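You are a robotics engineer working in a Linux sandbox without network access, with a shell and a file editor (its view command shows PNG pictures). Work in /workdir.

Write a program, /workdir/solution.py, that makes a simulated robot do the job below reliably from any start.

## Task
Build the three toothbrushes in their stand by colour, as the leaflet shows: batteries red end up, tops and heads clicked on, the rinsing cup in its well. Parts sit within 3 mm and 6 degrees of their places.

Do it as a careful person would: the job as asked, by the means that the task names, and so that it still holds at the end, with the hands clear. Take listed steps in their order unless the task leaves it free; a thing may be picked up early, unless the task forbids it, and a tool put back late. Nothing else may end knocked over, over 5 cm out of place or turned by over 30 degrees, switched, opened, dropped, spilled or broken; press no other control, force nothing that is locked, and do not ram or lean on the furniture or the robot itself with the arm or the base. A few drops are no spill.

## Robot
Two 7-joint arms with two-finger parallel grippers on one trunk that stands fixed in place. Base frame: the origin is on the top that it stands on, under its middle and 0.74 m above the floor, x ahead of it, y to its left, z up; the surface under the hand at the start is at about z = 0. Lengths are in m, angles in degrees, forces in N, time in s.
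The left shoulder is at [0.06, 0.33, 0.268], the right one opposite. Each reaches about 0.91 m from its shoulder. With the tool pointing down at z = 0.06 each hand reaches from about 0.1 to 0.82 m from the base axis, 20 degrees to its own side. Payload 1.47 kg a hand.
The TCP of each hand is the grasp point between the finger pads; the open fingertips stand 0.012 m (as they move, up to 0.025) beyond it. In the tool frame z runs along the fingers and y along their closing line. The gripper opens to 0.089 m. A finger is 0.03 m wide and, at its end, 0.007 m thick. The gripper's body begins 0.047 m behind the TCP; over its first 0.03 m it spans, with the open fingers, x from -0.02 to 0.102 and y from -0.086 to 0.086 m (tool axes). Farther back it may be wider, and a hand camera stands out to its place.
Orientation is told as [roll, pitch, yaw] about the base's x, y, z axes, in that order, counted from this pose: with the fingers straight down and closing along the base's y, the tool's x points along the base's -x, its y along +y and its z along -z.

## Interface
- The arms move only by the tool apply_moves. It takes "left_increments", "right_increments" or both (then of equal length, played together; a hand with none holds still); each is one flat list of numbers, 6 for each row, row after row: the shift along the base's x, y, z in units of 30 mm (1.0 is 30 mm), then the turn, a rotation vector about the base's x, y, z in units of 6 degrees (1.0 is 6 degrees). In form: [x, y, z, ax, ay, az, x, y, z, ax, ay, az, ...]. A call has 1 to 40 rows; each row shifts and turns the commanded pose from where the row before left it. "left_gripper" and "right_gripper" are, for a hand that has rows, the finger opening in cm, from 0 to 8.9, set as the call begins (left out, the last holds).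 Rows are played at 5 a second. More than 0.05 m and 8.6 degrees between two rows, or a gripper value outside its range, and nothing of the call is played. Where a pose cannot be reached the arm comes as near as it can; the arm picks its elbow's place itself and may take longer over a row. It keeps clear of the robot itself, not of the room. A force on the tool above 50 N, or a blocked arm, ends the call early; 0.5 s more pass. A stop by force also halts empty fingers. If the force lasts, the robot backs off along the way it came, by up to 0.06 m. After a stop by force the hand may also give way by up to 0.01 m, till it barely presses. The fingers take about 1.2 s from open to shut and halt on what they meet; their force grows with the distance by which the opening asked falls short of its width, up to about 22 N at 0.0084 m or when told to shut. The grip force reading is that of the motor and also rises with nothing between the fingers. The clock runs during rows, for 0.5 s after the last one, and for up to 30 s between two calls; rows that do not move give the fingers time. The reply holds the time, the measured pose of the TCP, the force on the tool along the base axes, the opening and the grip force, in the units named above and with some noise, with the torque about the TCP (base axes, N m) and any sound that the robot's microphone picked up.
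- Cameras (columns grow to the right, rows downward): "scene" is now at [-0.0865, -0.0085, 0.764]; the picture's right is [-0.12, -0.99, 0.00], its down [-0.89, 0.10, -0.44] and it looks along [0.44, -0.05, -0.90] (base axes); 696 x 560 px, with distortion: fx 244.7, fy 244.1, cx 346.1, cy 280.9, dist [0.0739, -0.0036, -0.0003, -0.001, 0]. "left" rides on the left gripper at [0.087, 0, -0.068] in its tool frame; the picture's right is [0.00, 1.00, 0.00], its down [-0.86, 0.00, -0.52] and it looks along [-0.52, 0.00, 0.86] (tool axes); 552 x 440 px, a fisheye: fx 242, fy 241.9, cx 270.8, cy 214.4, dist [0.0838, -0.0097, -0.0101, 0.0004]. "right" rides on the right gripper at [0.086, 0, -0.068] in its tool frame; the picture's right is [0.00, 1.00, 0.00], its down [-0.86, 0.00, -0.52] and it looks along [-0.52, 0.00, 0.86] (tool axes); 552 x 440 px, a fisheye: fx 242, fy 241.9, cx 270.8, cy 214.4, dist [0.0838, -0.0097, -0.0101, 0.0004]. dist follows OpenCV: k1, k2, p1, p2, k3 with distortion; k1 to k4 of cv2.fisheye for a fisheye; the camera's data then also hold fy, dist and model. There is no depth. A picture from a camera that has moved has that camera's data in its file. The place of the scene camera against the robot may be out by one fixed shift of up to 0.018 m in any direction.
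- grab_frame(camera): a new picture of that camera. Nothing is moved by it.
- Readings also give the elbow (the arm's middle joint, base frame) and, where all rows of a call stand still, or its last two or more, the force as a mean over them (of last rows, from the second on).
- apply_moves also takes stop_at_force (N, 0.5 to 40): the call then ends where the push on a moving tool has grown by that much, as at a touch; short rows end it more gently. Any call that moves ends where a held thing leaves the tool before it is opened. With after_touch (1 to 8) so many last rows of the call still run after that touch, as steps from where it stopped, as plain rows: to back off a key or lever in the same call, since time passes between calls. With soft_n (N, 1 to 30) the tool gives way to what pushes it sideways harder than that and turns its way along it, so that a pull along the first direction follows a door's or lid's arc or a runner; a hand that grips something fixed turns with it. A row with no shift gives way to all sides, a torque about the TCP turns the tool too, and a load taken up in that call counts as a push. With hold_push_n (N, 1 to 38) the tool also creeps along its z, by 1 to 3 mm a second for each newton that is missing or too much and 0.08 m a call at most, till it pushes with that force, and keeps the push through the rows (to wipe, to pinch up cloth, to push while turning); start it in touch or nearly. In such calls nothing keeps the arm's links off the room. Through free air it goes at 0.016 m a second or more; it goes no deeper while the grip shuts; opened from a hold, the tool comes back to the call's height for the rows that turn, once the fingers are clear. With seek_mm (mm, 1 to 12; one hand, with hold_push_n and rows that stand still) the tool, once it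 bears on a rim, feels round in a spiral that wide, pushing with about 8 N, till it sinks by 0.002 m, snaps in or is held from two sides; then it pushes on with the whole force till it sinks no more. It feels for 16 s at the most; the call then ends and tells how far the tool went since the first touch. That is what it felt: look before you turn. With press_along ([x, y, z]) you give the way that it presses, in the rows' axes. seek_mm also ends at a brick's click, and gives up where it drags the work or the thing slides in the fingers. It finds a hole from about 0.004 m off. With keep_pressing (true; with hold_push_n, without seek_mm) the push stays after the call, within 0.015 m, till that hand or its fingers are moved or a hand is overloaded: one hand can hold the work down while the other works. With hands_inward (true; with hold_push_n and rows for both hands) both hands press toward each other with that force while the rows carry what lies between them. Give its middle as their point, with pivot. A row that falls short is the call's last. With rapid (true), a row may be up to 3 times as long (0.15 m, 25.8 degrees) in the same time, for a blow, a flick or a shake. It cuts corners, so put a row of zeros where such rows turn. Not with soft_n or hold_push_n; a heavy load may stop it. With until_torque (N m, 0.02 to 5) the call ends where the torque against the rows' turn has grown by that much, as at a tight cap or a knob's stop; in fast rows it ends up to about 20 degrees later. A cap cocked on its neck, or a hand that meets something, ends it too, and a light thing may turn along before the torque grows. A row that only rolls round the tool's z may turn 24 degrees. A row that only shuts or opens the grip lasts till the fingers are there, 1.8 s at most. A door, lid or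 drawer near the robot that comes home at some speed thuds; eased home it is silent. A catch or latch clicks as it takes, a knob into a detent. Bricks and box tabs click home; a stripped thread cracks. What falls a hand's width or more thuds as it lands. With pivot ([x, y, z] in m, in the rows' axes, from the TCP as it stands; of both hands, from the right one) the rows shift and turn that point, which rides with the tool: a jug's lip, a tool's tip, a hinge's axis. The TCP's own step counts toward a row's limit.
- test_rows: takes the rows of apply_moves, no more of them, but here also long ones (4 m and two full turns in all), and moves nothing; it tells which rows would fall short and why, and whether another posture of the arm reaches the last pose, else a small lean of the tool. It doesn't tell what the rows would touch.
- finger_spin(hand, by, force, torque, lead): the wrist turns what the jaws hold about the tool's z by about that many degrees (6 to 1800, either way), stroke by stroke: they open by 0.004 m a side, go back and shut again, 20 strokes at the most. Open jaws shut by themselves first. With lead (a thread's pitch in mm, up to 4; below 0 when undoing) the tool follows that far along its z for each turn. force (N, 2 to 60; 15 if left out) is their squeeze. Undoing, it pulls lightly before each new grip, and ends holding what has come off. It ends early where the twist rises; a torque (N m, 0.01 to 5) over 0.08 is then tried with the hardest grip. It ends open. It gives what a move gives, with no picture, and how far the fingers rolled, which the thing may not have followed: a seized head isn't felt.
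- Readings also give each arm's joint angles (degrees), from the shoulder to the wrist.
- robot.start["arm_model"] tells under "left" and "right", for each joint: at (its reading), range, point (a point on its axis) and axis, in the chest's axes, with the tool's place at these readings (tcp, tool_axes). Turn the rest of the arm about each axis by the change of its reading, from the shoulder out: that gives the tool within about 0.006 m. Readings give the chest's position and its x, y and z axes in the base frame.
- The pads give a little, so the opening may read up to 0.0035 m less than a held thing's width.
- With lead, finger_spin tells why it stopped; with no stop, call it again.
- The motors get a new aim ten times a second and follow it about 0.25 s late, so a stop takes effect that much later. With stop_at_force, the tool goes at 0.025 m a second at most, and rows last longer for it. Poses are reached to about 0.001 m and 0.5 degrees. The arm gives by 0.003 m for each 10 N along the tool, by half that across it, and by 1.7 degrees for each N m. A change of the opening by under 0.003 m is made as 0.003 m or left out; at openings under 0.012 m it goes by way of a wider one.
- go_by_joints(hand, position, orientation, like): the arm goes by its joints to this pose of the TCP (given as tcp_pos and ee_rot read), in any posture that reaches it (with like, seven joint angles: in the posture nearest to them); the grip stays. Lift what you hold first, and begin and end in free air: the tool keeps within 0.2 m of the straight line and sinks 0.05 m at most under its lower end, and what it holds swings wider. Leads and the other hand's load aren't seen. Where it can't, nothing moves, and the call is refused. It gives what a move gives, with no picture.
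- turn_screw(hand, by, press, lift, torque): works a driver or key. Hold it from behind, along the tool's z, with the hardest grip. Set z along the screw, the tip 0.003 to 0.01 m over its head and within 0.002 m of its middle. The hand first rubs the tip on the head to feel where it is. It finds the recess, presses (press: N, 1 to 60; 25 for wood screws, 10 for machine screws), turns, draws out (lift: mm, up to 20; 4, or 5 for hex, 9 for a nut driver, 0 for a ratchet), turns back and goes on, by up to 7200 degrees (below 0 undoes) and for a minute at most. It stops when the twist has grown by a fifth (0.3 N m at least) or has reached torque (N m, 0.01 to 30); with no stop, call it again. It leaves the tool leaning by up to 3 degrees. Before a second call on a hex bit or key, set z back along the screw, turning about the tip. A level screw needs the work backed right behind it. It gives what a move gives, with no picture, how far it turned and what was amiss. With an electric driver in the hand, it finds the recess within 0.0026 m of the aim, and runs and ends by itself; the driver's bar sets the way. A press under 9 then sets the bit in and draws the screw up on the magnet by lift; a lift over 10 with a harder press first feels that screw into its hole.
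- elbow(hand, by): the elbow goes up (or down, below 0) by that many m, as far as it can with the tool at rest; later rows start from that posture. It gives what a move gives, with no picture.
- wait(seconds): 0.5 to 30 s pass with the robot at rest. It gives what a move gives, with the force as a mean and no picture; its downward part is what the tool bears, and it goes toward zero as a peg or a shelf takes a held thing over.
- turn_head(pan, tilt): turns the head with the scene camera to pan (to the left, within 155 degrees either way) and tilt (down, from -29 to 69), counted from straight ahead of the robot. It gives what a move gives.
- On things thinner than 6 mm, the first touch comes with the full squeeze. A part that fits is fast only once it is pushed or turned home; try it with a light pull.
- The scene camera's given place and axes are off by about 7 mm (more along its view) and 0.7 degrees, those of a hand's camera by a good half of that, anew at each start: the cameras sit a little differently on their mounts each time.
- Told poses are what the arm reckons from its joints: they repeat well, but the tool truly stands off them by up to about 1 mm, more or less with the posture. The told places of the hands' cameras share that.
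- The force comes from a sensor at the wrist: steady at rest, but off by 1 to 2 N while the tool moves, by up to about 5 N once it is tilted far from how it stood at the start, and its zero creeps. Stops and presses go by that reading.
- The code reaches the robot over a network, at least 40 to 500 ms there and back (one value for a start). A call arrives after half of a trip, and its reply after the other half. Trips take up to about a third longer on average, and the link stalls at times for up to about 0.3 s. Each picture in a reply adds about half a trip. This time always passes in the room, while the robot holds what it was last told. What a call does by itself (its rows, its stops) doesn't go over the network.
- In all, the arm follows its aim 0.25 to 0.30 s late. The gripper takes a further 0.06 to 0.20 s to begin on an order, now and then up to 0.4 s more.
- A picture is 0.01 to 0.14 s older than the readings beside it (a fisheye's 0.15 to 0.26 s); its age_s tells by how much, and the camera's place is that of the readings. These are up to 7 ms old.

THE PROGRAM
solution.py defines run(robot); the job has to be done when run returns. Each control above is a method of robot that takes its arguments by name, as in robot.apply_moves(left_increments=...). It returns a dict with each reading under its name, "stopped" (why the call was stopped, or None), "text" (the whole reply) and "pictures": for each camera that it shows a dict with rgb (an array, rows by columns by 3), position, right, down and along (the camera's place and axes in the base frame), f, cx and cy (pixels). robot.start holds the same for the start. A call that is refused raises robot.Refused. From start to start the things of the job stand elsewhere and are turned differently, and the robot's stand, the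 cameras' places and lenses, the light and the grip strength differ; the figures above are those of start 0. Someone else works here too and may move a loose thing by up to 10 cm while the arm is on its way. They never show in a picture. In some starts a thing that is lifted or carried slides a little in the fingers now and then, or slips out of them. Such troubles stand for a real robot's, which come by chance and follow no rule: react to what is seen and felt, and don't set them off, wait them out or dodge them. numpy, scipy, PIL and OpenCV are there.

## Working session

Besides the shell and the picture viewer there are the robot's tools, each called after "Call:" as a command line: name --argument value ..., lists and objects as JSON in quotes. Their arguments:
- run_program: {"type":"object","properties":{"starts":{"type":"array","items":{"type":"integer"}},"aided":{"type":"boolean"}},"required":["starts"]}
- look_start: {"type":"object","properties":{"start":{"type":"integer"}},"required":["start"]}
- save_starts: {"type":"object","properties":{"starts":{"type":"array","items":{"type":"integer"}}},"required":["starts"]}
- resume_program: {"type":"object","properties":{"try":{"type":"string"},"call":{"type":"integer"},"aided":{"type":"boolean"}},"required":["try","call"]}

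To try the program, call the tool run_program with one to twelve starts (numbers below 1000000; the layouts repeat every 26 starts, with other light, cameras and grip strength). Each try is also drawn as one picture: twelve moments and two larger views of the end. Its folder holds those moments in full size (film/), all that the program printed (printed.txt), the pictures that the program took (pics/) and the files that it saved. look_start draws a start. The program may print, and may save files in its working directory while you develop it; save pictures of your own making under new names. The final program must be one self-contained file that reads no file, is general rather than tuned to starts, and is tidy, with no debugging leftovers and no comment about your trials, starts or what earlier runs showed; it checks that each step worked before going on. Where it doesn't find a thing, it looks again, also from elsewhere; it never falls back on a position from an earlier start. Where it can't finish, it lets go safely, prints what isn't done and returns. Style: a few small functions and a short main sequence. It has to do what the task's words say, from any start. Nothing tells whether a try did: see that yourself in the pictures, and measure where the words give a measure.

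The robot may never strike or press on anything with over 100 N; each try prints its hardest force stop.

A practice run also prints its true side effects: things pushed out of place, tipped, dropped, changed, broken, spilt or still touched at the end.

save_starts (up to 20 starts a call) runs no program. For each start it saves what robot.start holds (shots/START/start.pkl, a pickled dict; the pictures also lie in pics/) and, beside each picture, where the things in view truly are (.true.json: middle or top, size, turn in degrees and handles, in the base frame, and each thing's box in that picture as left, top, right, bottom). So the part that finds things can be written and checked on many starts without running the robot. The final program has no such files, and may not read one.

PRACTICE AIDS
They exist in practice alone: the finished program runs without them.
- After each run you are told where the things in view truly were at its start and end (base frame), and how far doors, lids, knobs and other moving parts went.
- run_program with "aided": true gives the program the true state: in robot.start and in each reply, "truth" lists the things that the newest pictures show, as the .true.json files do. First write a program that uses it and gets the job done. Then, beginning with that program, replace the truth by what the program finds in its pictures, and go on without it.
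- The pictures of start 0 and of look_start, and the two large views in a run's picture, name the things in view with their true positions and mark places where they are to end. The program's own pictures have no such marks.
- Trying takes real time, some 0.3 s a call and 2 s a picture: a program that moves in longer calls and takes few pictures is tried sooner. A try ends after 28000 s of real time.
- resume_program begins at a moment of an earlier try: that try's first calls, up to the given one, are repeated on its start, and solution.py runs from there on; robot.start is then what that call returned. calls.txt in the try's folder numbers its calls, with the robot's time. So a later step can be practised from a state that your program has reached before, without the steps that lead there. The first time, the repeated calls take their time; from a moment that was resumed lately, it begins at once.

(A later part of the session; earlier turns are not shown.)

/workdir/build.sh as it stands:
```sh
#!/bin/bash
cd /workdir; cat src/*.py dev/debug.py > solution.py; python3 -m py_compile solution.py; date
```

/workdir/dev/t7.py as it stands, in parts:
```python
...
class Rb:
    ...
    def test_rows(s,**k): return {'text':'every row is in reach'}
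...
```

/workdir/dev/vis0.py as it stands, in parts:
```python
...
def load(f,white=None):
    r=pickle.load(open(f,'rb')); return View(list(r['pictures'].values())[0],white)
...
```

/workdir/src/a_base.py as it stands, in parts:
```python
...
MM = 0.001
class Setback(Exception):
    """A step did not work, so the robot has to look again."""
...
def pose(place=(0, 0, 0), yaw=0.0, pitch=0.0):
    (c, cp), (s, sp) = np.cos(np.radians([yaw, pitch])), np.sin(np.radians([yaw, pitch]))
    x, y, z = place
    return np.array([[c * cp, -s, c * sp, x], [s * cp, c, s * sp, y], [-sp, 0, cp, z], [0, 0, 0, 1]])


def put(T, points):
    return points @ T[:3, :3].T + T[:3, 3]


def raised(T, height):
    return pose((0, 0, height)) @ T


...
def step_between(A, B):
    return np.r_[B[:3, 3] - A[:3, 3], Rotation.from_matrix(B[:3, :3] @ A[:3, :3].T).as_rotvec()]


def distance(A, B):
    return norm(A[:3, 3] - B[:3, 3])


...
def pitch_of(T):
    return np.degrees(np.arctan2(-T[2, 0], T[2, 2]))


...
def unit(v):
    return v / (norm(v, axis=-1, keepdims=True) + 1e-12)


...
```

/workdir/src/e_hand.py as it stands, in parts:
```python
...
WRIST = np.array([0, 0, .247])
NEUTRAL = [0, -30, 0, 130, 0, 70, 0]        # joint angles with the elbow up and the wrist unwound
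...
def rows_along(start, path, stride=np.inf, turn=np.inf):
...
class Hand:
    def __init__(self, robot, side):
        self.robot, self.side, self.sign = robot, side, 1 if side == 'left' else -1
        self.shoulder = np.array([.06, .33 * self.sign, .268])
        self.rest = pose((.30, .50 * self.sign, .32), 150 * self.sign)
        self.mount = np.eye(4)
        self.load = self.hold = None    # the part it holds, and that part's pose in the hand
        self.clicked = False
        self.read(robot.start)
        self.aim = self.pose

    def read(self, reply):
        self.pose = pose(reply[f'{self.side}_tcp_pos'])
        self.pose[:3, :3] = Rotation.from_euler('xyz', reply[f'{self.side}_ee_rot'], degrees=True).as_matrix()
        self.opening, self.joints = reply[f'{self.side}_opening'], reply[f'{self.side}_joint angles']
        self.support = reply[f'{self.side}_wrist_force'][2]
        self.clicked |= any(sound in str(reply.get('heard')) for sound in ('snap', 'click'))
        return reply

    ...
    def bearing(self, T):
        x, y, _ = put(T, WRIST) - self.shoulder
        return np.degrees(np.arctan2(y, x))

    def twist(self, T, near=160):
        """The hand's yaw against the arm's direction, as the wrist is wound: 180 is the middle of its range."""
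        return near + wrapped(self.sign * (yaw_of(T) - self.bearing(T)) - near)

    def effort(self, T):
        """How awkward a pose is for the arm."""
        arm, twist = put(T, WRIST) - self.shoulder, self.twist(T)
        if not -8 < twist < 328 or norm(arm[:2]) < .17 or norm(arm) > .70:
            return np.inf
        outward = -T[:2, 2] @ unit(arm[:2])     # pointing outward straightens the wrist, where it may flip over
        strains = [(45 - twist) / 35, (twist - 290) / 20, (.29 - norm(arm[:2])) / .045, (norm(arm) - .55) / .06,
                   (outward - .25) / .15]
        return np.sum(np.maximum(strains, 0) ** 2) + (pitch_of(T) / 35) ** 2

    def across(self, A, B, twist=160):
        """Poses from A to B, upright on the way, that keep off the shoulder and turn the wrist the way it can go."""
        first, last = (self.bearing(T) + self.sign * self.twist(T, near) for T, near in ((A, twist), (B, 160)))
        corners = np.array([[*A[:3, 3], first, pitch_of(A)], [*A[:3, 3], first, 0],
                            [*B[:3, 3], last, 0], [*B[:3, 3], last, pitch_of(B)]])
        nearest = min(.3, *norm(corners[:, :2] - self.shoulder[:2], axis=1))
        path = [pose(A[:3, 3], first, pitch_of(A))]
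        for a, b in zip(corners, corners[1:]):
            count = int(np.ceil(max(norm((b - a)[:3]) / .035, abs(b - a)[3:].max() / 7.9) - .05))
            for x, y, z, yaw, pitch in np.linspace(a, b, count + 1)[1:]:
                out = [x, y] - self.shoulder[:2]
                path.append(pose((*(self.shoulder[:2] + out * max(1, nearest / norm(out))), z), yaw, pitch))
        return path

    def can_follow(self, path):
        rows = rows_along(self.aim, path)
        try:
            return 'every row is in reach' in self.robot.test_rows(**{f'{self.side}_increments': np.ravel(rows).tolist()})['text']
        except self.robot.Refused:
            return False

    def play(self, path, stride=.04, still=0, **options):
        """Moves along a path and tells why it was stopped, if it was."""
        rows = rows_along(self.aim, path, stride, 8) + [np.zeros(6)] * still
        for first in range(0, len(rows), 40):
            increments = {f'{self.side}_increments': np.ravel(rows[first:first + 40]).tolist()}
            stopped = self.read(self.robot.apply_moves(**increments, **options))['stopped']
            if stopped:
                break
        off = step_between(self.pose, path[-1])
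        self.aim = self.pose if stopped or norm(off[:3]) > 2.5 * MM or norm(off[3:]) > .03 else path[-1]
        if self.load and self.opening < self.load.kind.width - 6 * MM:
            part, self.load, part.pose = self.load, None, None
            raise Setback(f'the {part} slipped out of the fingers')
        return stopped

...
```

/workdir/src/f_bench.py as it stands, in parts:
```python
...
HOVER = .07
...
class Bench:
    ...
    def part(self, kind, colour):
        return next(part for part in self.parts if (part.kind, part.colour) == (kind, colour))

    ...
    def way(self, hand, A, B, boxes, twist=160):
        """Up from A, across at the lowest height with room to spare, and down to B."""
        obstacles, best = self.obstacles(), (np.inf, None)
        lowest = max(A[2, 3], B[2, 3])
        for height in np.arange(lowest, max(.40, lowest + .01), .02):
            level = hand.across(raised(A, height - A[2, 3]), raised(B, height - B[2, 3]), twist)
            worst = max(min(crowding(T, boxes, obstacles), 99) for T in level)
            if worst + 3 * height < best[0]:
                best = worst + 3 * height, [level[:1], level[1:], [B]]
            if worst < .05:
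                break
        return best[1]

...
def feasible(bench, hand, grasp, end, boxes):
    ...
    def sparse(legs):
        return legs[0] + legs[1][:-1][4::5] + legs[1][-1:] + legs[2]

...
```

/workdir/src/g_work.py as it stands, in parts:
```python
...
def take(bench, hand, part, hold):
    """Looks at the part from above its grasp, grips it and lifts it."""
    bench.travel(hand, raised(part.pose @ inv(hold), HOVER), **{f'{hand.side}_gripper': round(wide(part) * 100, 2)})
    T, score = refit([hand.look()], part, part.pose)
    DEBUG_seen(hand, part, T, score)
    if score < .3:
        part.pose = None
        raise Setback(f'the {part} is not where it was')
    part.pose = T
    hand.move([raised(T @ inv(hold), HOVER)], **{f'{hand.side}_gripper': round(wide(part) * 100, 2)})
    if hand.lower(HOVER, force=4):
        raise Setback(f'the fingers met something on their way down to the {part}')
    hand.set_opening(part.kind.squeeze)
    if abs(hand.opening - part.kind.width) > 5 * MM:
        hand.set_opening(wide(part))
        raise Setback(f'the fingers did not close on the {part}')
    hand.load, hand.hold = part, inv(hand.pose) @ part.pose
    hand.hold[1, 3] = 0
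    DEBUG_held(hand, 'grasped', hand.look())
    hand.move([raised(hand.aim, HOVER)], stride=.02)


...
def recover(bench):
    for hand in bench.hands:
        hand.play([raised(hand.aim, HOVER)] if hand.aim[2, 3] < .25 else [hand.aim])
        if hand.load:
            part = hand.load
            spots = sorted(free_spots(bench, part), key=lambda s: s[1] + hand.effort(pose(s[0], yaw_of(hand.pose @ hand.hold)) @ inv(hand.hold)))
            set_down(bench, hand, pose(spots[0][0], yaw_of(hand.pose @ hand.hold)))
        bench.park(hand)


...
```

Call:
run_program --starts '[1,2,3,7]' --aided true

```text
start 1: the program crashed; ended at 370 s after 215 calls; force stops 0; side effects: none; picture: runs/013_start1/film.png
truly, at the start (base frame, m): toothbrush stand middle [0.25, -0.072, 0.015], turned -79.0 degrees; rinsing cup middle [0.293, -0.472, 0.041], turned -76.0 degrees; blue brush grip middle [0.25, 0.159, 0.037], turned 37.0 degrees; battery middle [0.429, -0.153, 0.025], turned -38.0 degrees; pink brush grip middle [0.367, 0.065, 0.037], turned -101.0 degrees; battery middle [0.211, -0.363, 0.025], turned 109.0 degrees; green brush grip middle [0.363, 0.005, 0.037], turned -125.0 degrees; battery middle [0.139, -0.241, 0.025], turned 173.0 degrees; blue motor top middle [0.27, 0.272, 0.014], turned -163.0 degrees; blue brush head middle [0.444, -0.309, 0.054], turned -93.0 degrees; pink motor top middle [0.327, 0.119, 0.014], turned 6.0 degrees; pink brush head middle [0.442, -0.359, 0.054], turned -93.0 degrees; green motor top middle [0.429, 0.208, 0.014], turned 102.0 degrees; green brush head middle [0.447, -0.259, 0.054], turned -93.0 degrees; parts block middle [0.418, -0.308, 0.016], turned -93.0 degrees; leaflet middle [0.601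, -0.043, 0.133], turned -94.0 degrees
truly, at the end (base frame, m): toothbrush stand middle [0.25, -0.072, 0.015], turned -79.0 degrees; rinsing cup middle [0.293, -0.472, 0.041], turned -76.0 degrees; blue brush grip middle [0.236, 0.025, 0.047], turned 34.0 degrees; battery middle [0.235, 0.025, 0.071], turned 5.0 degrees; pink brush grip middle [0.247, -0.035, 0.047], turned -119.0 degrees; battery middle [0.211, -0.363, 0.025], turned 109.0 degrees; green brush grip middle [0.259, -0.093, 0.047], turned -144.0 degrees; battery middle [0.4, -0.078, 0.025], turned 174.0 degrees; blue motor top middle [0.27, 0.272, 0.014], turned -163.0 degrees; blue brush head middle [0.444, -0.309, 0.054], turned -93.0 degrees; pink motor top middle [0.327, 0.119, 0.014], turned 6.0 degrees; pink brush head middle [0.442, -0.359, 0.054], turned -93.0 degrees; green motor top middle [0.429, 0.208, 0.014], turned 102.0 degrees; green brush head middle [0.447, -0.259, 0.054], turned -93.0 degrees; parts block middle [0.418, -0.308, 0.016], turned -93.0 degrees
the left hand did not get where it was going; looking again
Traceback (most recent call last):
  File "solution.py", line 1050, in run
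    try: _run(Spy(robot))
         ~~~~^^^^^^^^^^^^
  File "solution.py", line 984, in run
    finish(bench, part)
    ~~~~~~^^^^^^^^^^^^^
  File "solution.py", line 968, in finish
    recover(bench)
    ~~~~~~~^^^^^^^
  File "solution.py", line 960, in recover
    bench.park(hand)
    ~~~~~~~~~~^^^^^^
  File "solution.py", line 674, in park
    self.travel(hand, hand.rest)
    ~~~~~~~~~~~^^^^^^^^^^^^^^^^^
  File "solution.py", line 668, in travel
    if len(leg) > 1 or norm(step_between(hand.aim, leg[0])) > 2 * MM:
                                                   ~~~^^^
IndexError: list index out of range

start 2: the program crashed; ended at 243 s after 127 calls; force stops 0; side effects: tb grip pink is still touched; picture: runs/013_start2/film.png
truly, at the start (base frame, m): toothbrush stand middle [0.307, 0.04, 0.015], turned 91.0 degrees; rinsing cup middle [0.135, -0.432, 0.041], turned 21.0 degrees; blue brush grip middle [0.123, 0.075, 0.037], turned 117.0 degrees; battery middle [0.344, -0.205, 0.025], turned 149.0 degrees; pink brush grip middle [0.14, 0.178, 0.037], turned -168.0 degrees; battery middle [0.426, -0.143, 0.025], turned -54.0 degrees; green brush grip middle [0.181, 0.24, 0.037], turned -175.0 degrees; battery middle [0.54, -0.363, 0.025], turned 17.0 degrees; blue motor top middle [0.394, 0.363, 0.014], turned -65.0 degrees; blue brush head middle [0.448, -0.364, 0.054], turned -66.0 degrees; pink motor top middle [0.472, -0.041, 0.014], turned -127.0 degrees; pink brush head middle [0.468, -0.41, 0.054], turned -66.0 degrees; green motor top middle [0.429, 0.111, 0.014], turned 73.0 degrees; green brush head middle [0.428, -0.318, 0.054], turned -66.0 degrees; parts block middle [0.424, -0.375, 0.016], turned -66.0 degrees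; leaflet middle [0.641, -0.112, 0.133], turned -87.0 degrees
truly, at the end (base frame, m): toothbrush stand middle [0.306, 0.038, 0.015], turned 90.0 degrees; blue brush grip middle [0.303, -0.06, 0.047], turned 90.0 degrees; battery middle [0.344, -0.205, 0.025], turned 149.0 degrees; pink brush grip middle [0.147, 0.175, 0.148], turned -166.0 degrees; battery middle [0.426, -0.143, 0.025], turned -54.0 degrees; green brush grip middle [0.181, 0.24, 0.037], turned -175.0 degrees; battery middle [0.54, -0.363, 0.025], turned 17.0 degrees; blue motor top middle [0.394, 0.363, 0.014], turned -65.0 degrees; blue brush head middle [0.448, -0.364, 0.054], turned -66.0 degrees; pink motor top middle [0.472, -0.041, 0.014], turned -127.0 degrees; pink brush head middle [0.468, -0.41, 0.054], turned -66.0 degrees; green motor top middle [0.429, 0.111, 0.014], turned 73.0 degrees; green brush head middle [0.428, -0.318, 0.054], turned -66.0 degrees
the right hand did not get where it was going; looking again
Traceback (most recent call last):
  File "solution.py", line 1050, in run
    try: _run(Spy(robot))
         ~~~~^^^^^^^^^^^^
  File "solution.py", line 984, in run
    finish(bench, part)
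    ~~~~~~^^^^^^^^^^^^^
  File "solution.py", line 968, in finish
    recover(bench)
    ~~~~~~~^^^^^^^
  File "solution.py", line 960, in recover
    bench.park(hand)
    ~~~~~~~~~~^^^^^^
  File "solution.py", line 674, in park
    self.travel(hand, hand.rest)
    ~~~~~~~~~~~^^^^^^^^^^^^^^^^^
  File "solution.py", line 668, in travel
    if len(leg) > 1 or norm(step_between(hand.aim, leg[0])) > 2 * MM:
                                                   ~~~^^^
IndexError: list index out of range

start 3: the program crashed; ended at 429 s after 260 calls; force stops 0; side effects: none; picture: runs/013_start3/film.png
truly, at the start (base frame, m): toothbrush stand middle [0.275, 0.072, 0.015], turned 89.0 degrees; rinsing cup middle [0.272, -0.187, 0.041], turned 68.0 degrees; blue brush grip middle [0.464, 0.11, 0.037], turned 106.0 degrees; battery middle [0.435, -0.249, 0.025], turned 51.0 degrees; pink brush grip middle [0.482, 0.17, 0.037], turned -71.0 degrees; battery middle [0.41, -0.187, 0.025], turned -55.0 degrees; green brush grip middle [0.196, 0.45, 0.037], turned 37.0 degrees; battery middle [0.17, -0.071, 0.025], turned 76.0 degrees; blue motor top middle [0.276, 0.357, 0.014], turned 158.0 degrees; blue brush head middle [0.486, -0.067, 0.054], turned -110.0 degrees; pink motor top middle [0.381, 0.206, 0.014], turned -45.0 degrees; pink brush head middle [0.469, -0.115, 0.054], turned -110.0 degrees; green motor top middle [0.469, 0.396, 0.014], turned -141.0 degrees; green brush head middle [0.503, -0.02, 0.054], turned -110.0 degrees; parts block middle [0.461, -0.059, 0.016], turned -110.0 degrees; leaflet middle [0.659, 0.102, 0.133], turned -89.0 degrees
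truly, at the end (base frame, m): toothbrush stand middle [0.274, 0.072, 0.015], turned 89.0 degrees; rinsing cup middle [0.272, -0.187, 0.041], turned 68.0 degrees; blue brush grip middle [0.269, -0.026, 0.047], turned 74.0 degrees; battery middle [0.27, -0.026, 0.071], turned 93.0 degrees; pink brush grip middle [0.27, 0.034, 0.047], turned -101.0 degrees; battery middle [0.27, 0.034, 0.071], turned -11.0 degrees; green brush grip middle [0.272, 0.095, 0.047], turned -68.0 degrees; battery middle [0.272, 0.095, 0.071], turned 107.0 degrees; blue motor top middle [0.258, 0.258, 0.014], turned -52.0 degrees; blue brush head middle [0.486, -0.067, 0.054], turned -110.0 degrees; pink motor top middle [0.381, 0.206, 0.014], turned -45.0 degrees; pink brush head middle [0.469, -0.115, 0.054], turned -110.0 degrees; green motor top middle [0.469, 0.396, 0.014], turned -141.0 degrees; green brush head middle [0.503, -0.02, 0.054], turned -110.0 degrees
the fingers did not close on the blue top; looking again
Traceback (most recent call last):
  File "solution.py", line 1050, in run
    try: _run(Spy(robot))
         ~~~~^^^^^^^^^^^^
  File "solution.py", line 984, in run
    finish(bench, part)
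    ~~~~~~^^^^^^^^^^^^^
  File "solution.py", line 968, in finish
    recover(bench)
    ~~~~~~~^^^^^^^
  File "solution.py", line 960, in recover
    bench.park(hand)
    ~~~~~~~~~~^^^^^^
  File "solution.py", line 674, in park
    self.travel(hand, hand.rest)
    ~~~~~~~~~~~^^^^^^^^^^^^^^^^^
  File "solution.py", line 668, in travel
    if len(leg) > 1 or norm(step_between(hand.aim, leg[0])) > 2 * MM:
                                                   ~~~^^^
IndexError: list index out of range

start 7: the program crashed; ended at 175 s after 93 calls; force stops 0; side effects: tb grip blue is still touched; picture: runs/013_start7/film.png
truly, at the start (base frame, m): toothbrush stand middle [0.379, -0.165, 0.015], turned -164.0 degrees; rinsing cup middle [0.296, -0.53, 0.041], turned -140.0 degrees; blue brush grip middle [0.173, 0.225, 0.037], turned 125.0 degrees; battery middle [0.334, -0.339, 0.025], turned -34.0 degrees; pink brush grip middle [0.389, 0.078, 0.037], turned -15.0 degrees; battery middle [0.238, -0.441, 0.025], turned -83.0 degrees; green brush grip middle [0.265, 0.286, 0.037], turned 129.0 degrees; battery middle [0.212, -0.207, 0.025], turned 54.0 degrees; blue motor top middle [0.47, 0.2, 0.014], turned -3.0 degrees; blue brush head middle [0.461, -0.421, 0.054], turned -99.0 degrees; pink motor top middle [0.306, -0.021, 0.037], turned -87.0 degrees; pink brush head middle [0.454, -0.47, 0.054], turned -99.0 degrees; green motor top middle [0.319, 0.035, 0.037], turned -76.0 degrees; green brush head middle [0.469, -0.371, 0.054], turned -99.0 degrees; parts block middle [0.435, -0.417, 0.016], turned -99.0 degrees; leaflet middle [0.651, -0.159, 0.133], turned -86.0 degrees
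truly, at the end (base frame, m): toothbrush stand middle [0.379, -0.165, 0.015], turned -164.0 degrees; rinsing cup middle [0.296, -0.53, 0.041], turned -140.0 degrees; blue brush grip middle [0.173, 0.224, 0.147], turned 125.0 degrees; battery middle [0.334, -0.339, 0.025], turned -34.0 degrees; pink brush grip middle [0.389, 0.078, 0.037], turned -15.0 degrees; battery middle [0.238, -0.441, 0.025], turned -83.0 degrees; green brush grip middle [0.265, 0.286, 0.037], turned 129.0 degrees; battery middle [0.212, -0.207, 0.025], turned 54.0 degrees; blue motor top middle [0.47, 0.2, 0.014], turned -3.0 degrees; blue brush head middle [0.461, -0.421, 0.054], turned -99.0 degrees; pink motor top middle [0.306, -0.021, 0.037], turned -87.0 degrees; pink brush head middle [0.454, -0.47, 0.054], turned -99.0 degrees; green motor top middle [0.319, 0.035, 0.037], turned -76.0 degrees; green brush head middle [0.469, -0.371, 0.054], turned -99.0 degrees
the right hand did not get where it was going; looking again
Traceback (most recent call last):
  File "solution.py", line 1050, in run
    try: _run(Spy(robot))
         ~~~~^^^^^^^^^^^^
  File "solution.py", line 984, in run
    finish(bench, part)
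    ~~~~~~^^^^^^^^^^^^^
  File "solution.py", line 968, in finish
    recover(bench)
    ~~~~~~~^^^^^^^
  File "solution.py", line 960, in recover
    bench.park(hand)
    ~~~~~~~~~~^^^^^^
  File "solution.py", line 674, in park
    self.travel(hand, hand.rest)
    ~~~~~~~~~~~^^^^^^^^^^^^^^^^^
  File "solution.py", line 668, in travel
    if len(leg) > 1 or norm(step_between(hand.aim, leg[0])) > 2 * MM:
                                                   ~~~^^^
IndexError: list index out of range
```

```bash
cd /workdir; for s in 1 2 7; do echo == $s; grep -v 'seen\|eased' runs/013_start$s/log.txt | tail -14 | cut -c1-330; done; echo; tail -22 runs/013_start3/log.txt | cut -c1-200
```

```text
== 1
 252.8 #142   held grasped o 29.6 true-est (-1.1 2.0 0.0) tilt 0 in hand (2.2 0.6 0.0)
 259.2 #148   held over o 29.6 true-est (-0.1 2.8 -0.6) tilt 0 in hand (2.8 0.3 -0.6)
 259.2 #148   stand box 1.00 (0.8 -0.5) -0.2 rings 0.77 (-0.0 -0.1) 0.0
 268.4 #155   lowered foot (259.7 -95.4 10.1) Fz 0.6 o 29.6 clicked False
 280.1 #162 PLAN blue battery (red end up) right cost 0.0 from (43.0 -15.4 6.0) tw 145 p -0 to (23.7 2.3 10.6) tw 142 p -0
 295.3 #171   held grasped o 13.9 true-est (-0.8 -0.9 0.0) tilt 0 in hand (1.2 -0.3 -0.0)
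 302.5 #177   held over o 13.9 true-est (0.4 -0.9 0.6) tilt 0 in hand (1.0 0.2 0.6)
 312.2 #184   lowered foot (237.8 24.8 50.7) Fz 0.6 o 13.9 clicked False
 323.3 #191 PLAN pink battery (red end up) left cost 0.7 from (14.4 -24.0 5.9) tw 283 p -20 to (25.0 -3.3 10.5) tw 287 p -20
 342.6 #200   held grasped o 13.9 true-est (1.0 1.4 1.0) tilt 0 in hand (-1.1 -0.8 1.5)
 346.5 #203    txt: left hand out of reach, approached as far as the arm can: row 2 (row 2: the arm would meet the other arm; short by 0.0 m and 7.0 degrees)
 346.5 #203 PRINT the left hand did not get where it was going; looking again
 354.9 #209   held set o 13.9 true-est (0.2 2.1 0.4) tilt 0 in hand (-1.0 -1.7 0.8)
 369.5 #215 cpu 22
== 2
 215.0 #105    test: right hand would fall short: row 6, 7, 8, 9 (row 6: the arm would meet the other arm; short by 0.175 m and 0.0 degrees; another posture of the arm reaches the last pose)
 215.0 #106    test: right hand would fall short: row 6, 7, 8, 9 (row 6: the arm would meet the other arm; short by 0.11 m and 0.0 degrees; another posture of the arm reaches the last pose)
 215.0 #107    test: right hand would fall short: row 6, 7, 8 (row 6: the arm would meet the other arm; short by 0.127 m and 0.0 degrees; another posture of the arm reaches the last pose)
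 215.0 #108    test: right hand would fall short: row 6, 7, 8 (row 6: the arm would meet the robot's body; short by 0.081 m and 0.0 degrees; another posture of the arm reaches the last pose)
 215.0 #109    test: right hand would fall short: row 7, 8, 9, 10 (row 7: the arm would meet the other arm; short by 0.08 m and 0.0 degrees; another posture of the arm reaches the last pose)
 215.0 #110    test: right hand would fall short: row 7, 8, 9, 10 (row 7: the arm would meet the other arm; short by 0.09 m and 0.0 degrees; another posture of the arm reaches the last pose)
 215.0 #111    test: right hand would fall short: row 7, 8, 9, 10 (row 7: the arm would meet the other arm; short by 0.088 m and 0.0 degrees; another posture of the arm reaches the last pose)
 215.0 #112    test: right hand would fall short: row 7, 8, 9, 10 (row 7: the arm would meet the other arm; short by 0.062 m and 0.0 degrees; another posture of the arm reaches the last pose)
 215.0 #113    test: right hand would fall short: row 7, 8, 9, 10 (row 7: the arm would meet the other arm; short by 0.087 m and 0.0 degrees; another posture of the arm reaches the last pose)
 215.0 #114 PLAN pink grip right cost 0.9 from (14.3 17.7 6.4) tw 281 p -20 to (30.4 0.1 7.4) tw 281 p -20
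 237.5 #123   held grasped o 29.2 true-est (0.8 -0.3 0.0) tilt 0 in hand (-0.8 -0.1 0.3)
 242.1 #126    txt: right hand out of reach, approached as far as the arm can: row 3 (row 3: the arm would meet the robot's body; short by 0.0 m and 6.0 degrees)
 242.1 #126 PRINT the right hand did not get where it was going; looking again
 243.1 #127 cpu 18
== 7
 138.2 #77    test: right hand would fall short: row 7, 8, 9 (row 7: the arm would meet the other arm; short by 0.11 m and 0.0 degrees; another posture of the arm reaches the last pose)
 138.2 #78    test: right hand would fall short: row 6, 7, 8, 9 (row 6: the arm would meet the other arm; short by 0.008 m and 5.0 degrees; another posture of the arm reaches the last pose)
 138.2 #79    test: right hand would fall short: row 5, 7, 8, 9 (row 5: the arm would meet the other arm; short by 0.014 m and 2.0 degrees; another posture of the arm reaches the last pose)
 138.2 #80 PLAN blue grip right cost 0.7 from (17.6 22.3 6.4) tw 280 p -20 to (47.4 -14.7 7.4) tw 283 p -20
 169.1 #89   held grasped o 29.9 true-est (-1.3 1.3 -0.0) tilt 0 in hand (1.7 -0.4 -0.6)
 174.0 #92    txt: right hand out of reach, approached as far as the arm can: row 1 (row 1: the arm would meet the other arm; short by 0.0 m and 5.0 degrees)
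 174.0 #92 PRINT the right hand did not get where it was going; looking again
 175.0 #93 cpu 17

 308.5 #183   eased foot (269.7 -24.3 49.7) Fz 1.1 o 13.9 clicked False
 313.0 #187   seen blue battery (red end up) 0.71 (270.8 -25.0 45.6) true-est (-0.8 -1.0 0.4) tilt 0
 319.2 #190 PLAN pink battery (red end up) right cost 0.0 from (41.2 -18.6 6.0) tw 142 p -0 to (27.2 3.5 10.6) tw 136 p -0
 327.0 #194   seen pink battery (red end up) 0.77 (411.5 -185.4 0.0) true-est (-1.5 -1.6 0.0) tilt 0
 335.6 #199   held grasped o 13.9 true-est (-1.1 -1.2 0.0) tilt 0 in hand (1.6 -0.3 -0.0)
 342.8 #205   held over o 13.9 true-est (0.4 -2.0 0.4) tilt 0 in hand (2.1 -0.1 0.4)
 342.8 #205   seen pink grip 0.71 (270.6 35.2 10.0) true-est (-1.6 -1.2 0.0) tilt 0
 352.5 #212   lowered foot (271.0 35.4 48.7) Fz 0.9 o 13.9 clicked False
 352.5 #212   eased foot (271.0 35.4 48.7) Fz 0.9 o 13.9 clicked False
 357.0 #216   seen pink battery (red end up) 0.74 (270.8 35.6 46.5) true-est (-0.8 -1.6 -0.5) tilt 0
 363.4 #219 PLAN green battery (red end up) left cost 0.0 from (17.3 -7.0 6.0) tw 149 p -0 to (27.3 9.5 10.6) tw 152 p -0
 372.9 #223   seen green battery (red end up) 0.80 (172.0 -70.7 0.0) true-est (-2.0 -0.3 0.0) tilt 0
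 381.6 #228   held grasped o 13.9 true-est (-0.6 -1.2 1.0) tilt 0 in hand (-1.3 0.3 1.0)
 389.2 #234   held over o 13.9 true-est (0.3 -1.1 0.6) tilt 0 in hand (-1.1 -0.1 0.6)
 389.2 #234   seen green grip 0.82 (273.1 95.3 10.0) true-est (-2.1 -0.3 0.0) tilt 0
 398.9 #241   lowered foot (272.3 95.8 48.7) Fz 0.3 o 13.9 clicked False
 398.9 #241   eased foot (272.3 95.8 48.7) Fz 0.3 o 13.9 clicked False
 403.4 #245   seen green battery (red end up) 0.51 (274.0 95.3 45.3) true-est (-2.0 -0.3 0.7) tilt 0
 408.9 #248 PLAN blue top left cost 3.3 from (28.9 35.4 2.8) tw 152 p -0 to (36.0 35.6 2.8) tw 85 p -0
 414.1 #252   seen blue top 0.73 (312.7 343.7 16.0) true-est (-2.3 -0.2 0.6) tilt 94
 423.6 #256 PRINT the fingers did not close on the blue top; looking again
 429.1 #260 cpu 22
```

```bash
cd /workdir; python3 - <<'E'
import re
p='src/e_hand.py'; s=open(p).read()
old=s[s.index("        outward = -T"):]
new='''        outward = -T[:2, 2] @ unit(arm[:2])     # pointing outward straightens the wrist, where it may flip over
        from_other = norm(put(T, WRIST)[:2] - self.shoulder[:2] * [1, -1])
        strains = [(45 - twist) / 35, (twist - 290) / 20, (.29 - norm(arm[:2])) / .045, (norm(arm) - .55) / .06,
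                   (outward - .25) / .15, (.36 - from_other) / .05]
        return np.sum(np.maximum(strains, 0) ** 2) + (pitch_of(T) / 35) ** 2

    def across(self, A, B, twist=160):
        """Level poses from A to B, upright on the way, with the wrist off the shoulder and turning the way it can."""
        first, last = (self.bearing(T) + self.sign * self.twist(T, near) for T, near in ((A, twist), (B, 160)))
        start, end = (put(T, WRIST)[:2] - self.shoulder[:2] for T in (A, B))
        corners = np.array([[*start, first, pitch_of(A)], [*start, first, 0], [*end, last, 0], [*end, last, pitch_of(B)]])
        nearest, stages = min(.3, norm(start), norm(end)), [corners[0]]
        for a, b in zip(corners, corners[1:]):
            stages += list(np.linspace(a, b, int(np.max(abs(b - a) / [.028, .028, 7.5, 7.5]) + 1.95))[1:])
        path = []
        for *out, yaw, pitch in stages:
            wrist = self.shoulder[:2] + np.multiply(out, max(1, nearest / norm(out)))
            path.append(pose((*(wrist - put(pose(yaw=yaw, pitch=pitch), WRIST)[:2]), A[2, 3]), yaw, pitch))
        return path

    def can_follow(self, path):
        increments = {f'{self.side}_increments': np.ravel(rows_along(self.pose, path)).tolist()}
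        try:
            return 'every row is in reach' in self.robot.test_rows(**increments)['text']
        except self.robot.Refused:
            return False

    def play(self, path, stride=.045, still=0, **options):
        """Moves along a path, as far as one call goes, and tells why it was stopped if it was."""
        rows = rows_along(self.pose, path, stride, 8.4) + [np.zeros(6)] * still
        reply = self.read(self.robot.apply_moves(**{f'{self.side}_increments': np.ravel(rows[:40]).tolist()}, **options))
        if self.load and self.opening < self.load.kind.width - 6 * MM:
            part, self.load, part.pose = self.load, None, None
            raise Setback(f'the {part} slipped out of the fingers')
        return reply['stopped']

    def move(self, path, **options):
        """Moves through free air; a pose on the way that is just out of reach is left out."""
        for _ in range(4):
            if self.play(path, **options):
                break
            gaps = [apart(self.pose, T) for T in path]
            if gaps[-1] < 5 * MM:
                return
            path = path[min(np.argmin(gaps) + 2, len(path) - 1):]
        raise Setback(f'the {self.side} hand did not get where it was going')

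    def line_up(self, T):
        """Brings the foot of the held part as exactly as can be to where it is with the hand at T."""
        self.move([T], still=1)
        for _ in range(4):
            miss = (T @ self.hold - self.pose @ self.hold)[:3, 3] * [1, 1, 0]
            if norm(miss) < .4 * MM:
                break
            self.move([pose(.8 * miss) @ self.pose], still=1)

    def lift(self, height):
        self.move([raised(self.pose, height)], stride=.02)

    def lower(self, depth, force):
        """Goes down by depth or till it meets something, and tells whether it did."""
        return bool(self.play([raised(self.pose, -depth)], stride=4 * MM, stop_at_force=force))

    def press(self, force, **options):
        self.play([], still=8, hold_push_n=force, press_along=[0, 0, -1], **options)

    def ease(self, unloaded):
        """Rises till the hand no longer presses on anything."""
        for _ in range(5):
            if self.support - unloaded < 2:
                break
            self.play([raised(self.pose, .3 * MM * (self.support - unloaded))], still=2)

    def set_opening(self, opening):
        self.play([], still=4, **{f'{self.side}_gripper': round(opening * 100, 2)})

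    def unwind(self):
        """Takes the arm from any posture to its neutral one, high above the table."""
        ready = pose((.36, .30 * self.sign, .37), 170 * self.sign)
        try:
            self.play([raised(self.pose, ready[2, 3] - self.pose[2, 3])])
            self.move(self.across(self.pose, ready, self.joints[6] + 180))
        except Setback:
            pass
        try:
            self.read(self.robot.go_by_joints(hand=self.side, position=ready[:3, 3].tolist(),
                                              orientation=[0, 0, 170 * self.sign], like=NEUTRAL))
        except self.robot.Refused:
            pass
'''
s=s.replace(old,new).replace("        self.aim = self.pose\n","")
open(p,'w').write(s)
p='src/a_base.py'; s=open(p).read()
s=s.replace('''def distance(A, B):
    return norm(A[:3, 3] - B[:3, 3])
''','''def apart(A, B):
    """The distance between two poses, with a degree counted as nearly two millimetres."""
    return norm(step_between(A, B) * [1, 1, 1, .1, .1, .1])
''')
open(p,'w').write(s)
p='src/f_bench.py'; s=open(p).read()
s=s.replace("hand.aim","hand.pose")
s=s.replace("[level[:1], level[1:], [B]]","[level[:1], level, [B]]")
s=s.replace("if len(leg) > 1 or norm(step_between(hand.pose, leg[0])) > 2 * MM:","if apart(hand.pose, leg[-1]) > 4 * MM:")
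s=s.replace("        return legs[0] + legs[1][:-1][4::5] + legs[1][-1:] + legs[2]","        return [legs[1][i] for i in np.unique(np.linspace(0, len(legs[1]) - 1, 17).round().astype(int))] + legs[2]")
open(p,'w').write(s)
p='src/g_work.py'; s=open(p).read()
s=s.replace("hand.move([raised(hand.aim, HOVER)], stride=.02)","hand.lift(HOVER)")
s=s.replace("hand.play([raised(hand.aim, HOVER)] if hand.aim[2, 3] < .25 else [hand.aim])","hand.play([raised(hand.pose, HOVER * (hand.pose[2, 3] < .25))])")
open(p,'w').write(s)
E
grep -n 'aim\|distance(' src/*.py; ./build.sh
```

```text
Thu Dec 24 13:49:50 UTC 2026
```

Call:
run_program --starts '[1,2,3,7]' --aided true

```text
start 1: the program ran to its end; ended at 989 s after 575 calls; force stops 0; side effects: none; picture: runs/014_start1/film.png
truly, at the start (base frame, m): toothbrush stand middle [0.25, -0.072, 0.015], turned -79.0 degrees; rinsing cup middle [0.293, -0.472, 0.041], turned -76.0 degrees; blue brush grip middle [0.25, 0.159, 0.037], turned 37.0 degrees; battery middle [0.429, -0.153, 0.025], turned -38.0 degrees; pink brush grip middle [0.367, 0.065, 0.037], turned -101.0 degrees; battery middle [0.211, -0.363, 0.025], turned 109.0 degrees; green brush grip middle [0.363, 0.005, 0.037], turned -125.0 degrees; battery middle [0.139, -0.241, 0.025], turned 173.0 degrees; blue motor top middle [0.27, 0.272, 0.014], turned -163.0 degrees; blue brush head middle [0.444, -0.309, 0.054], turned -93.0 degrees; pink motor top middle [0.327, 0.119, 0.014], turned 6.0 degrees; pink brush head middle [0.442, -0.359, 0.054], turned -93.0 degrees; green motor top middle [0.429, 0.208, 0.014], turned 102.0 degrees; green brush head middle [0.447, -0.259, 0.054], turned -93.0 degrees; parts block middle [0.418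, -0.308, 0.016], turned -93.0 degrees; leaflet middle [0.601, -0.043, 0.133], turned -94.0 degrees
truly, at the end (base frame, m): toothbrush stand middle [0.25, -0.072, 0.015], turned -79.0 degrees; rinsing cup middle [0.272, -0.16, 0.051], turned -3.0 degrees; blue brush grip middle [0.235, 0.025, 0.047], turned 16.0 degrees; pink brush grip middle [0.248, -0.034, 0.047], turned -91.0 degrees; battery middle [0.259, -0.093, 0.071], turned 179.0 degrees; green brush grip middle [0.259, -0.093, 0.047], turned -128.0 degrees; blue motor top middle [0.235, 0.025, 0.113], turned -84.0 degrees; blue brush head middle [0.234, 0.025, 0.171], turned -79.0 degrees; pink motor top middle [0.248, -0.034, 0.113], turned -84.0 degrees; pink brush head middle [0.246, -0.035, 0.171], turned -79.0 degrees; green motor top middle [0.259, -0.093, 0.113], turned -75.0 degrees; green brush head middle [0.258, -0.094, 0.171], turned -79.0 degrees; parts block middle [0.417, -0.309, 0.016], turned -93.0 degrees
the green grip is not where it was; looking again
not done: []

start 2: the program ran to its end; ended at 942 s after 498 calls; force stops 0; side effects: tb motor blue is still touched; picture: runs/014_start2/film.png
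truly, at the start (base frame, m): toothbrush stand middle [0.307, 0.04, 0.015], turned 91.0 degrees; rinsing cup middle [0.135, -0.432, 0.041], turned 21.0 degrees; blue brush grip middle [0.123, 0.075, 0.037], turned 117.0 degrees; battery middle [0.344, -0.205, 0.025], turned 149.0 degrees; pink brush grip middle [0.14, 0.178, 0.037], turned -168.0 degrees; battery middle [0.426, -0.143, 0.025], turned -54.0 degrees; green brush grip middle [0.181, 0.24, 0.037], turned -175.0 degrees; battery middle [0.54, -0.363, 0.025], turned 17.0 degrees; blue motor top middle [0.394, 0.363, 0.014], turned -65.0 degrees; blue brush head middle [0.448, -0.364, 0.054], turned -66.0 degrees; pink motor top middle [0.472, -0.041, 0.014], turned -127.0 degrees; pink brush head middle [0.468, -0.41, 0.054], turned -66.0 degrees; green motor top middle [0.429, 0.111, 0.014], turned 73.0 degrees; green brush head middle [0.428, -0.318, 0.054], turned -66.0 degrees; parts block middle [0.424, -0.375, 0.016], turned -66.0 degrees; leaflet middle [0.641, -0.112, 0.133], turned -87.0 degrees
truly, at the end (base frame, m): toothbrush stand middle [0.306, 0.04, 0.015], turned 90.0 degrees; rinsing cup middle [0.135, -0.432, 0.041], turned 21.0 degrees; blue brush grip middle [0.303, -0.057, 0.047], turned 133.0 degrees; battery middle [0.301, 0.063, 0.071], turned -176.0 degrees; pink brush grip middle [0.303, 0.003, 0.047], turned -178.0 degrees; battery middle [0.303, 0.003, 0.071], turned -25.0 degrees; green brush grip middle [0.301, 0.063, 0.047], turned 155.0 degrees; battery middle [0.303, -0.057, 0.071], turned 77.0 degrees; blue motor top middle [0.303, -0.055, 0.174], turned -136.0 degrees; blue brush head middle [0.448, -0.364, 0.054], turned -66.0 degrees; pink motor top middle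 [0.472, -0.041, 0.014], turned -127.0 degrees; pink brush head middle [0.468, -0.41, 0.054], turned -66.0 degrees; green motor top middle [0.429, 0.111, 0.014], turned 73.0 degrees; green brush head middle [0.428, -0.318, 0.054], turned -66.0 degrees; leaflet middle [0.641, -0.112, 0.133], turned -87.0 degrees; parts block middle [0.424, -0.375, 0.016], turned -66.0 degrees
the blue grip is not where it was; looking again
the blue grip is not where it was; looking again
the blue grip is not where it was; looking again
the blue grip is not where it was; looking again
the blue grip is not where it was; looking again
not done: ['blue top', 'pink top', 'green top', 'blue head', 'pink head', 'green head', 'yellow cup']

start 3: the program ran to its end; ended at 796 s after 467 calls; force stops 0; side effects: tb motor blue is still touched; picture: runs/014_start3/film.png
truly, at the start (base frame, m): toothbrush stand middle [0.275, 0.072, 0.015], turned 89.0 degrees; rinsing cup middle [0.272, -0.187, 0.041], turned 68.0 degrees; blue brush grip middle [0.464, 0.11, 0.037], turned 106.0 degrees; battery middle [0.435, -0.249, 0.025], turned 51.0 degrees; pink brush grip middle [0.482, 0.17, 0.037], turned -71.0 degrees; battery middle [0.41, -0.187, 0.025], turned -55.0 degrees; green brush grip middle [0.196, 0.45, 0.037], turned 37.0 degrees; battery middle [0.17, -0.071, 0.025], turned 76.0 degrees; blue motor top middle [0.276, 0.357, 0.014], turned 158.0 degrees; blue brush head middle [0.486, -0.067, 0.054], turned -110.0 degrees; pink motor top middle [0.381, 0.206, 0.014], turned -45.0 degrees; pink brush head middle [0.469, -0.115, 0.054], turned -110.0 degrees; green motor top middle [0.469, 0.396, 0.014], turned -141.0 degrees; green brush head middle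 [0.503, -0.02, 0.054], turned -110.0 degrees; parts block middle [0.461, -0.059, 0.016], turned -110.0 degrees; leaflet middle [0.659, 0.102, 0.133], turned -89.0 degrees
truly, at the end (base frame, m): toothbrush stand middle [0.275, 0.072, 0.015], turned 89.0 degrees; rinsing cup middle [0.272, -0.187, 0.041], turned 68.0 degrees; blue brush grip middle [0.27, -0.026, 0.047], turned 75.0 degrees; battery middle [0.27, -0.026, 0.071], turned 104.0 degrees; pink brush grip middle [0.27, 0.034, 0.047], turned -99.0 degrees; battery middle [0.27, 0.034, 0.071], turned -7.0 degrees; green brush grip middle [0.271, 0.095, 0.047], turned -85.0 degrees; battery middle [0.271, 0.095, 0.071], turned 78.0 degrees; blue motor top middle [0.268, -0.024, 0.173], turned 85.0 degrees; blue brush head middle [0.486, -0.067, 0.054], turned -110.0 degrees; pink motor top middle [0.381, 0.206, 0.014], turned -45.0 degrees; pink brush head middle [0.469, -0.115, 0.054], turned -110.0 degrees; green motor top middle [0.469, 0.396, 0.014], turned -141.0 degrees; green brush head middle [0.503, -0.02, 0.054], turned -110.0 degrees; parts block middle [0.461, -0.059, 0.016], turned -110.0 degrees; leaflet middle [0.659, 0.102, 0.133], turned -89.0 degrees
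the blue top does not go in; looking again
the blue grip is not where it was; looking again
the blue grip is not where it was; looking again
the blue grip is not where it was; looking again
not done: ['blue top', 'pink top', 'green top', 'blue head', 'pink head', 'green head', 'yellow cup']

start 7: the program ran to its end; ended at 1154 s after 638 calls; force stops 0; side effects: none; picture: runs/014_start7/film.png
truly, at the start (base frame, m): toothbrush stand middle [0.379, -0.165, 0.015], turned -164.0 degrees; rinsing cup middle [0.296, -0.53, 0.041], turned -140.0 degrees; blue brush grip middle [0.173, 0.225, 0.037], turned 125.0 degrees; battery middle [0.334, -0.339, 0.025], turned -34.0 degrees; pink brush grip middle [0.389, 0.078, 0.037], turned -15.0 degrees; battery middle [0.238, -0.441, 0.025], turned -83.0 degrees; green brush grip middle [0.265, 0.286, 0.037], turned 129.0 degrees; battery middle [0.212, -0.207, 0.025], turned 54.0 degrees; blue motor top middle [0.47, 0.2, 0.014], turned -3.0 degrees; blue brush head middle [0.461, -0.421, 0.054], turned -99.0 degrees; pink motor top middle [0.306, -0.021, 0.037], turned -87.0 degrees; pink brush head middle [0.454, -0.47, 0.054], turned -99.0 degrees; green motor top middle [0.319, 0.035, 0.037], turned -76.0 degrees; green brush head middle [0.469, -0.371, 0.054], turned -99.0 degrees; parts block middle [0.435, -0.417, 0.016], turned -99.0 degrees; leaflet middle [0.651, -0.159, 0.133], turned -86.0 degrees
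truly, at the end (base frame, m): toothbrush stand middle [0.379, -0.164, 0.015], turned -164.0 degrees; rinsing cup middle [0.293, -0.193, 0.051], turned -65.0 degrees; blue brush grip middle [0.474, -0.14, 0.047], turned -25.0 degrees; battery middle [0.359, -0.173, 0.071], turned -6.0 degrees; pink brush grip middle [0.416, -0.157, 0.047], turned -42.0 degrees; battery middle [0.473, -0.141, 0.071], turned -26.0 degrees; green brush grip middle [0.359, -0.174, 0.047], turned 161.0 degrees; battery middle [0.416, -0.157, 0.071], turned 45.0 degrees; blue motor top middle [0.474, -0.14, 0.113], turned -168.0 degrees; blue brush head middle [0.473, -0.139, 0.171], turned -164.0 degrees; pink motor top middle [0.416, -0.157, 0.113], turned -171.0 degrees; pink brush head middle [0.416, -0.155, 0.171], turned -165.0 degrees; green motor top middle [0.359, -0.174, 0.113], turned -159.0 degrees; green brush head middle [0.358, -0.172, 0.171], turned -165.0 degrees; parts block middle [0.435, -0.417, 0.016], turned -99.0 degrees
the pink battery (red end up) is not where it was; looking again
the pink battery (red end up) is not where it was; looking again
the pink battery (red end up) is not where it was; looking again
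the green battery (red end up) is not where it was; looking again
not done: []
```

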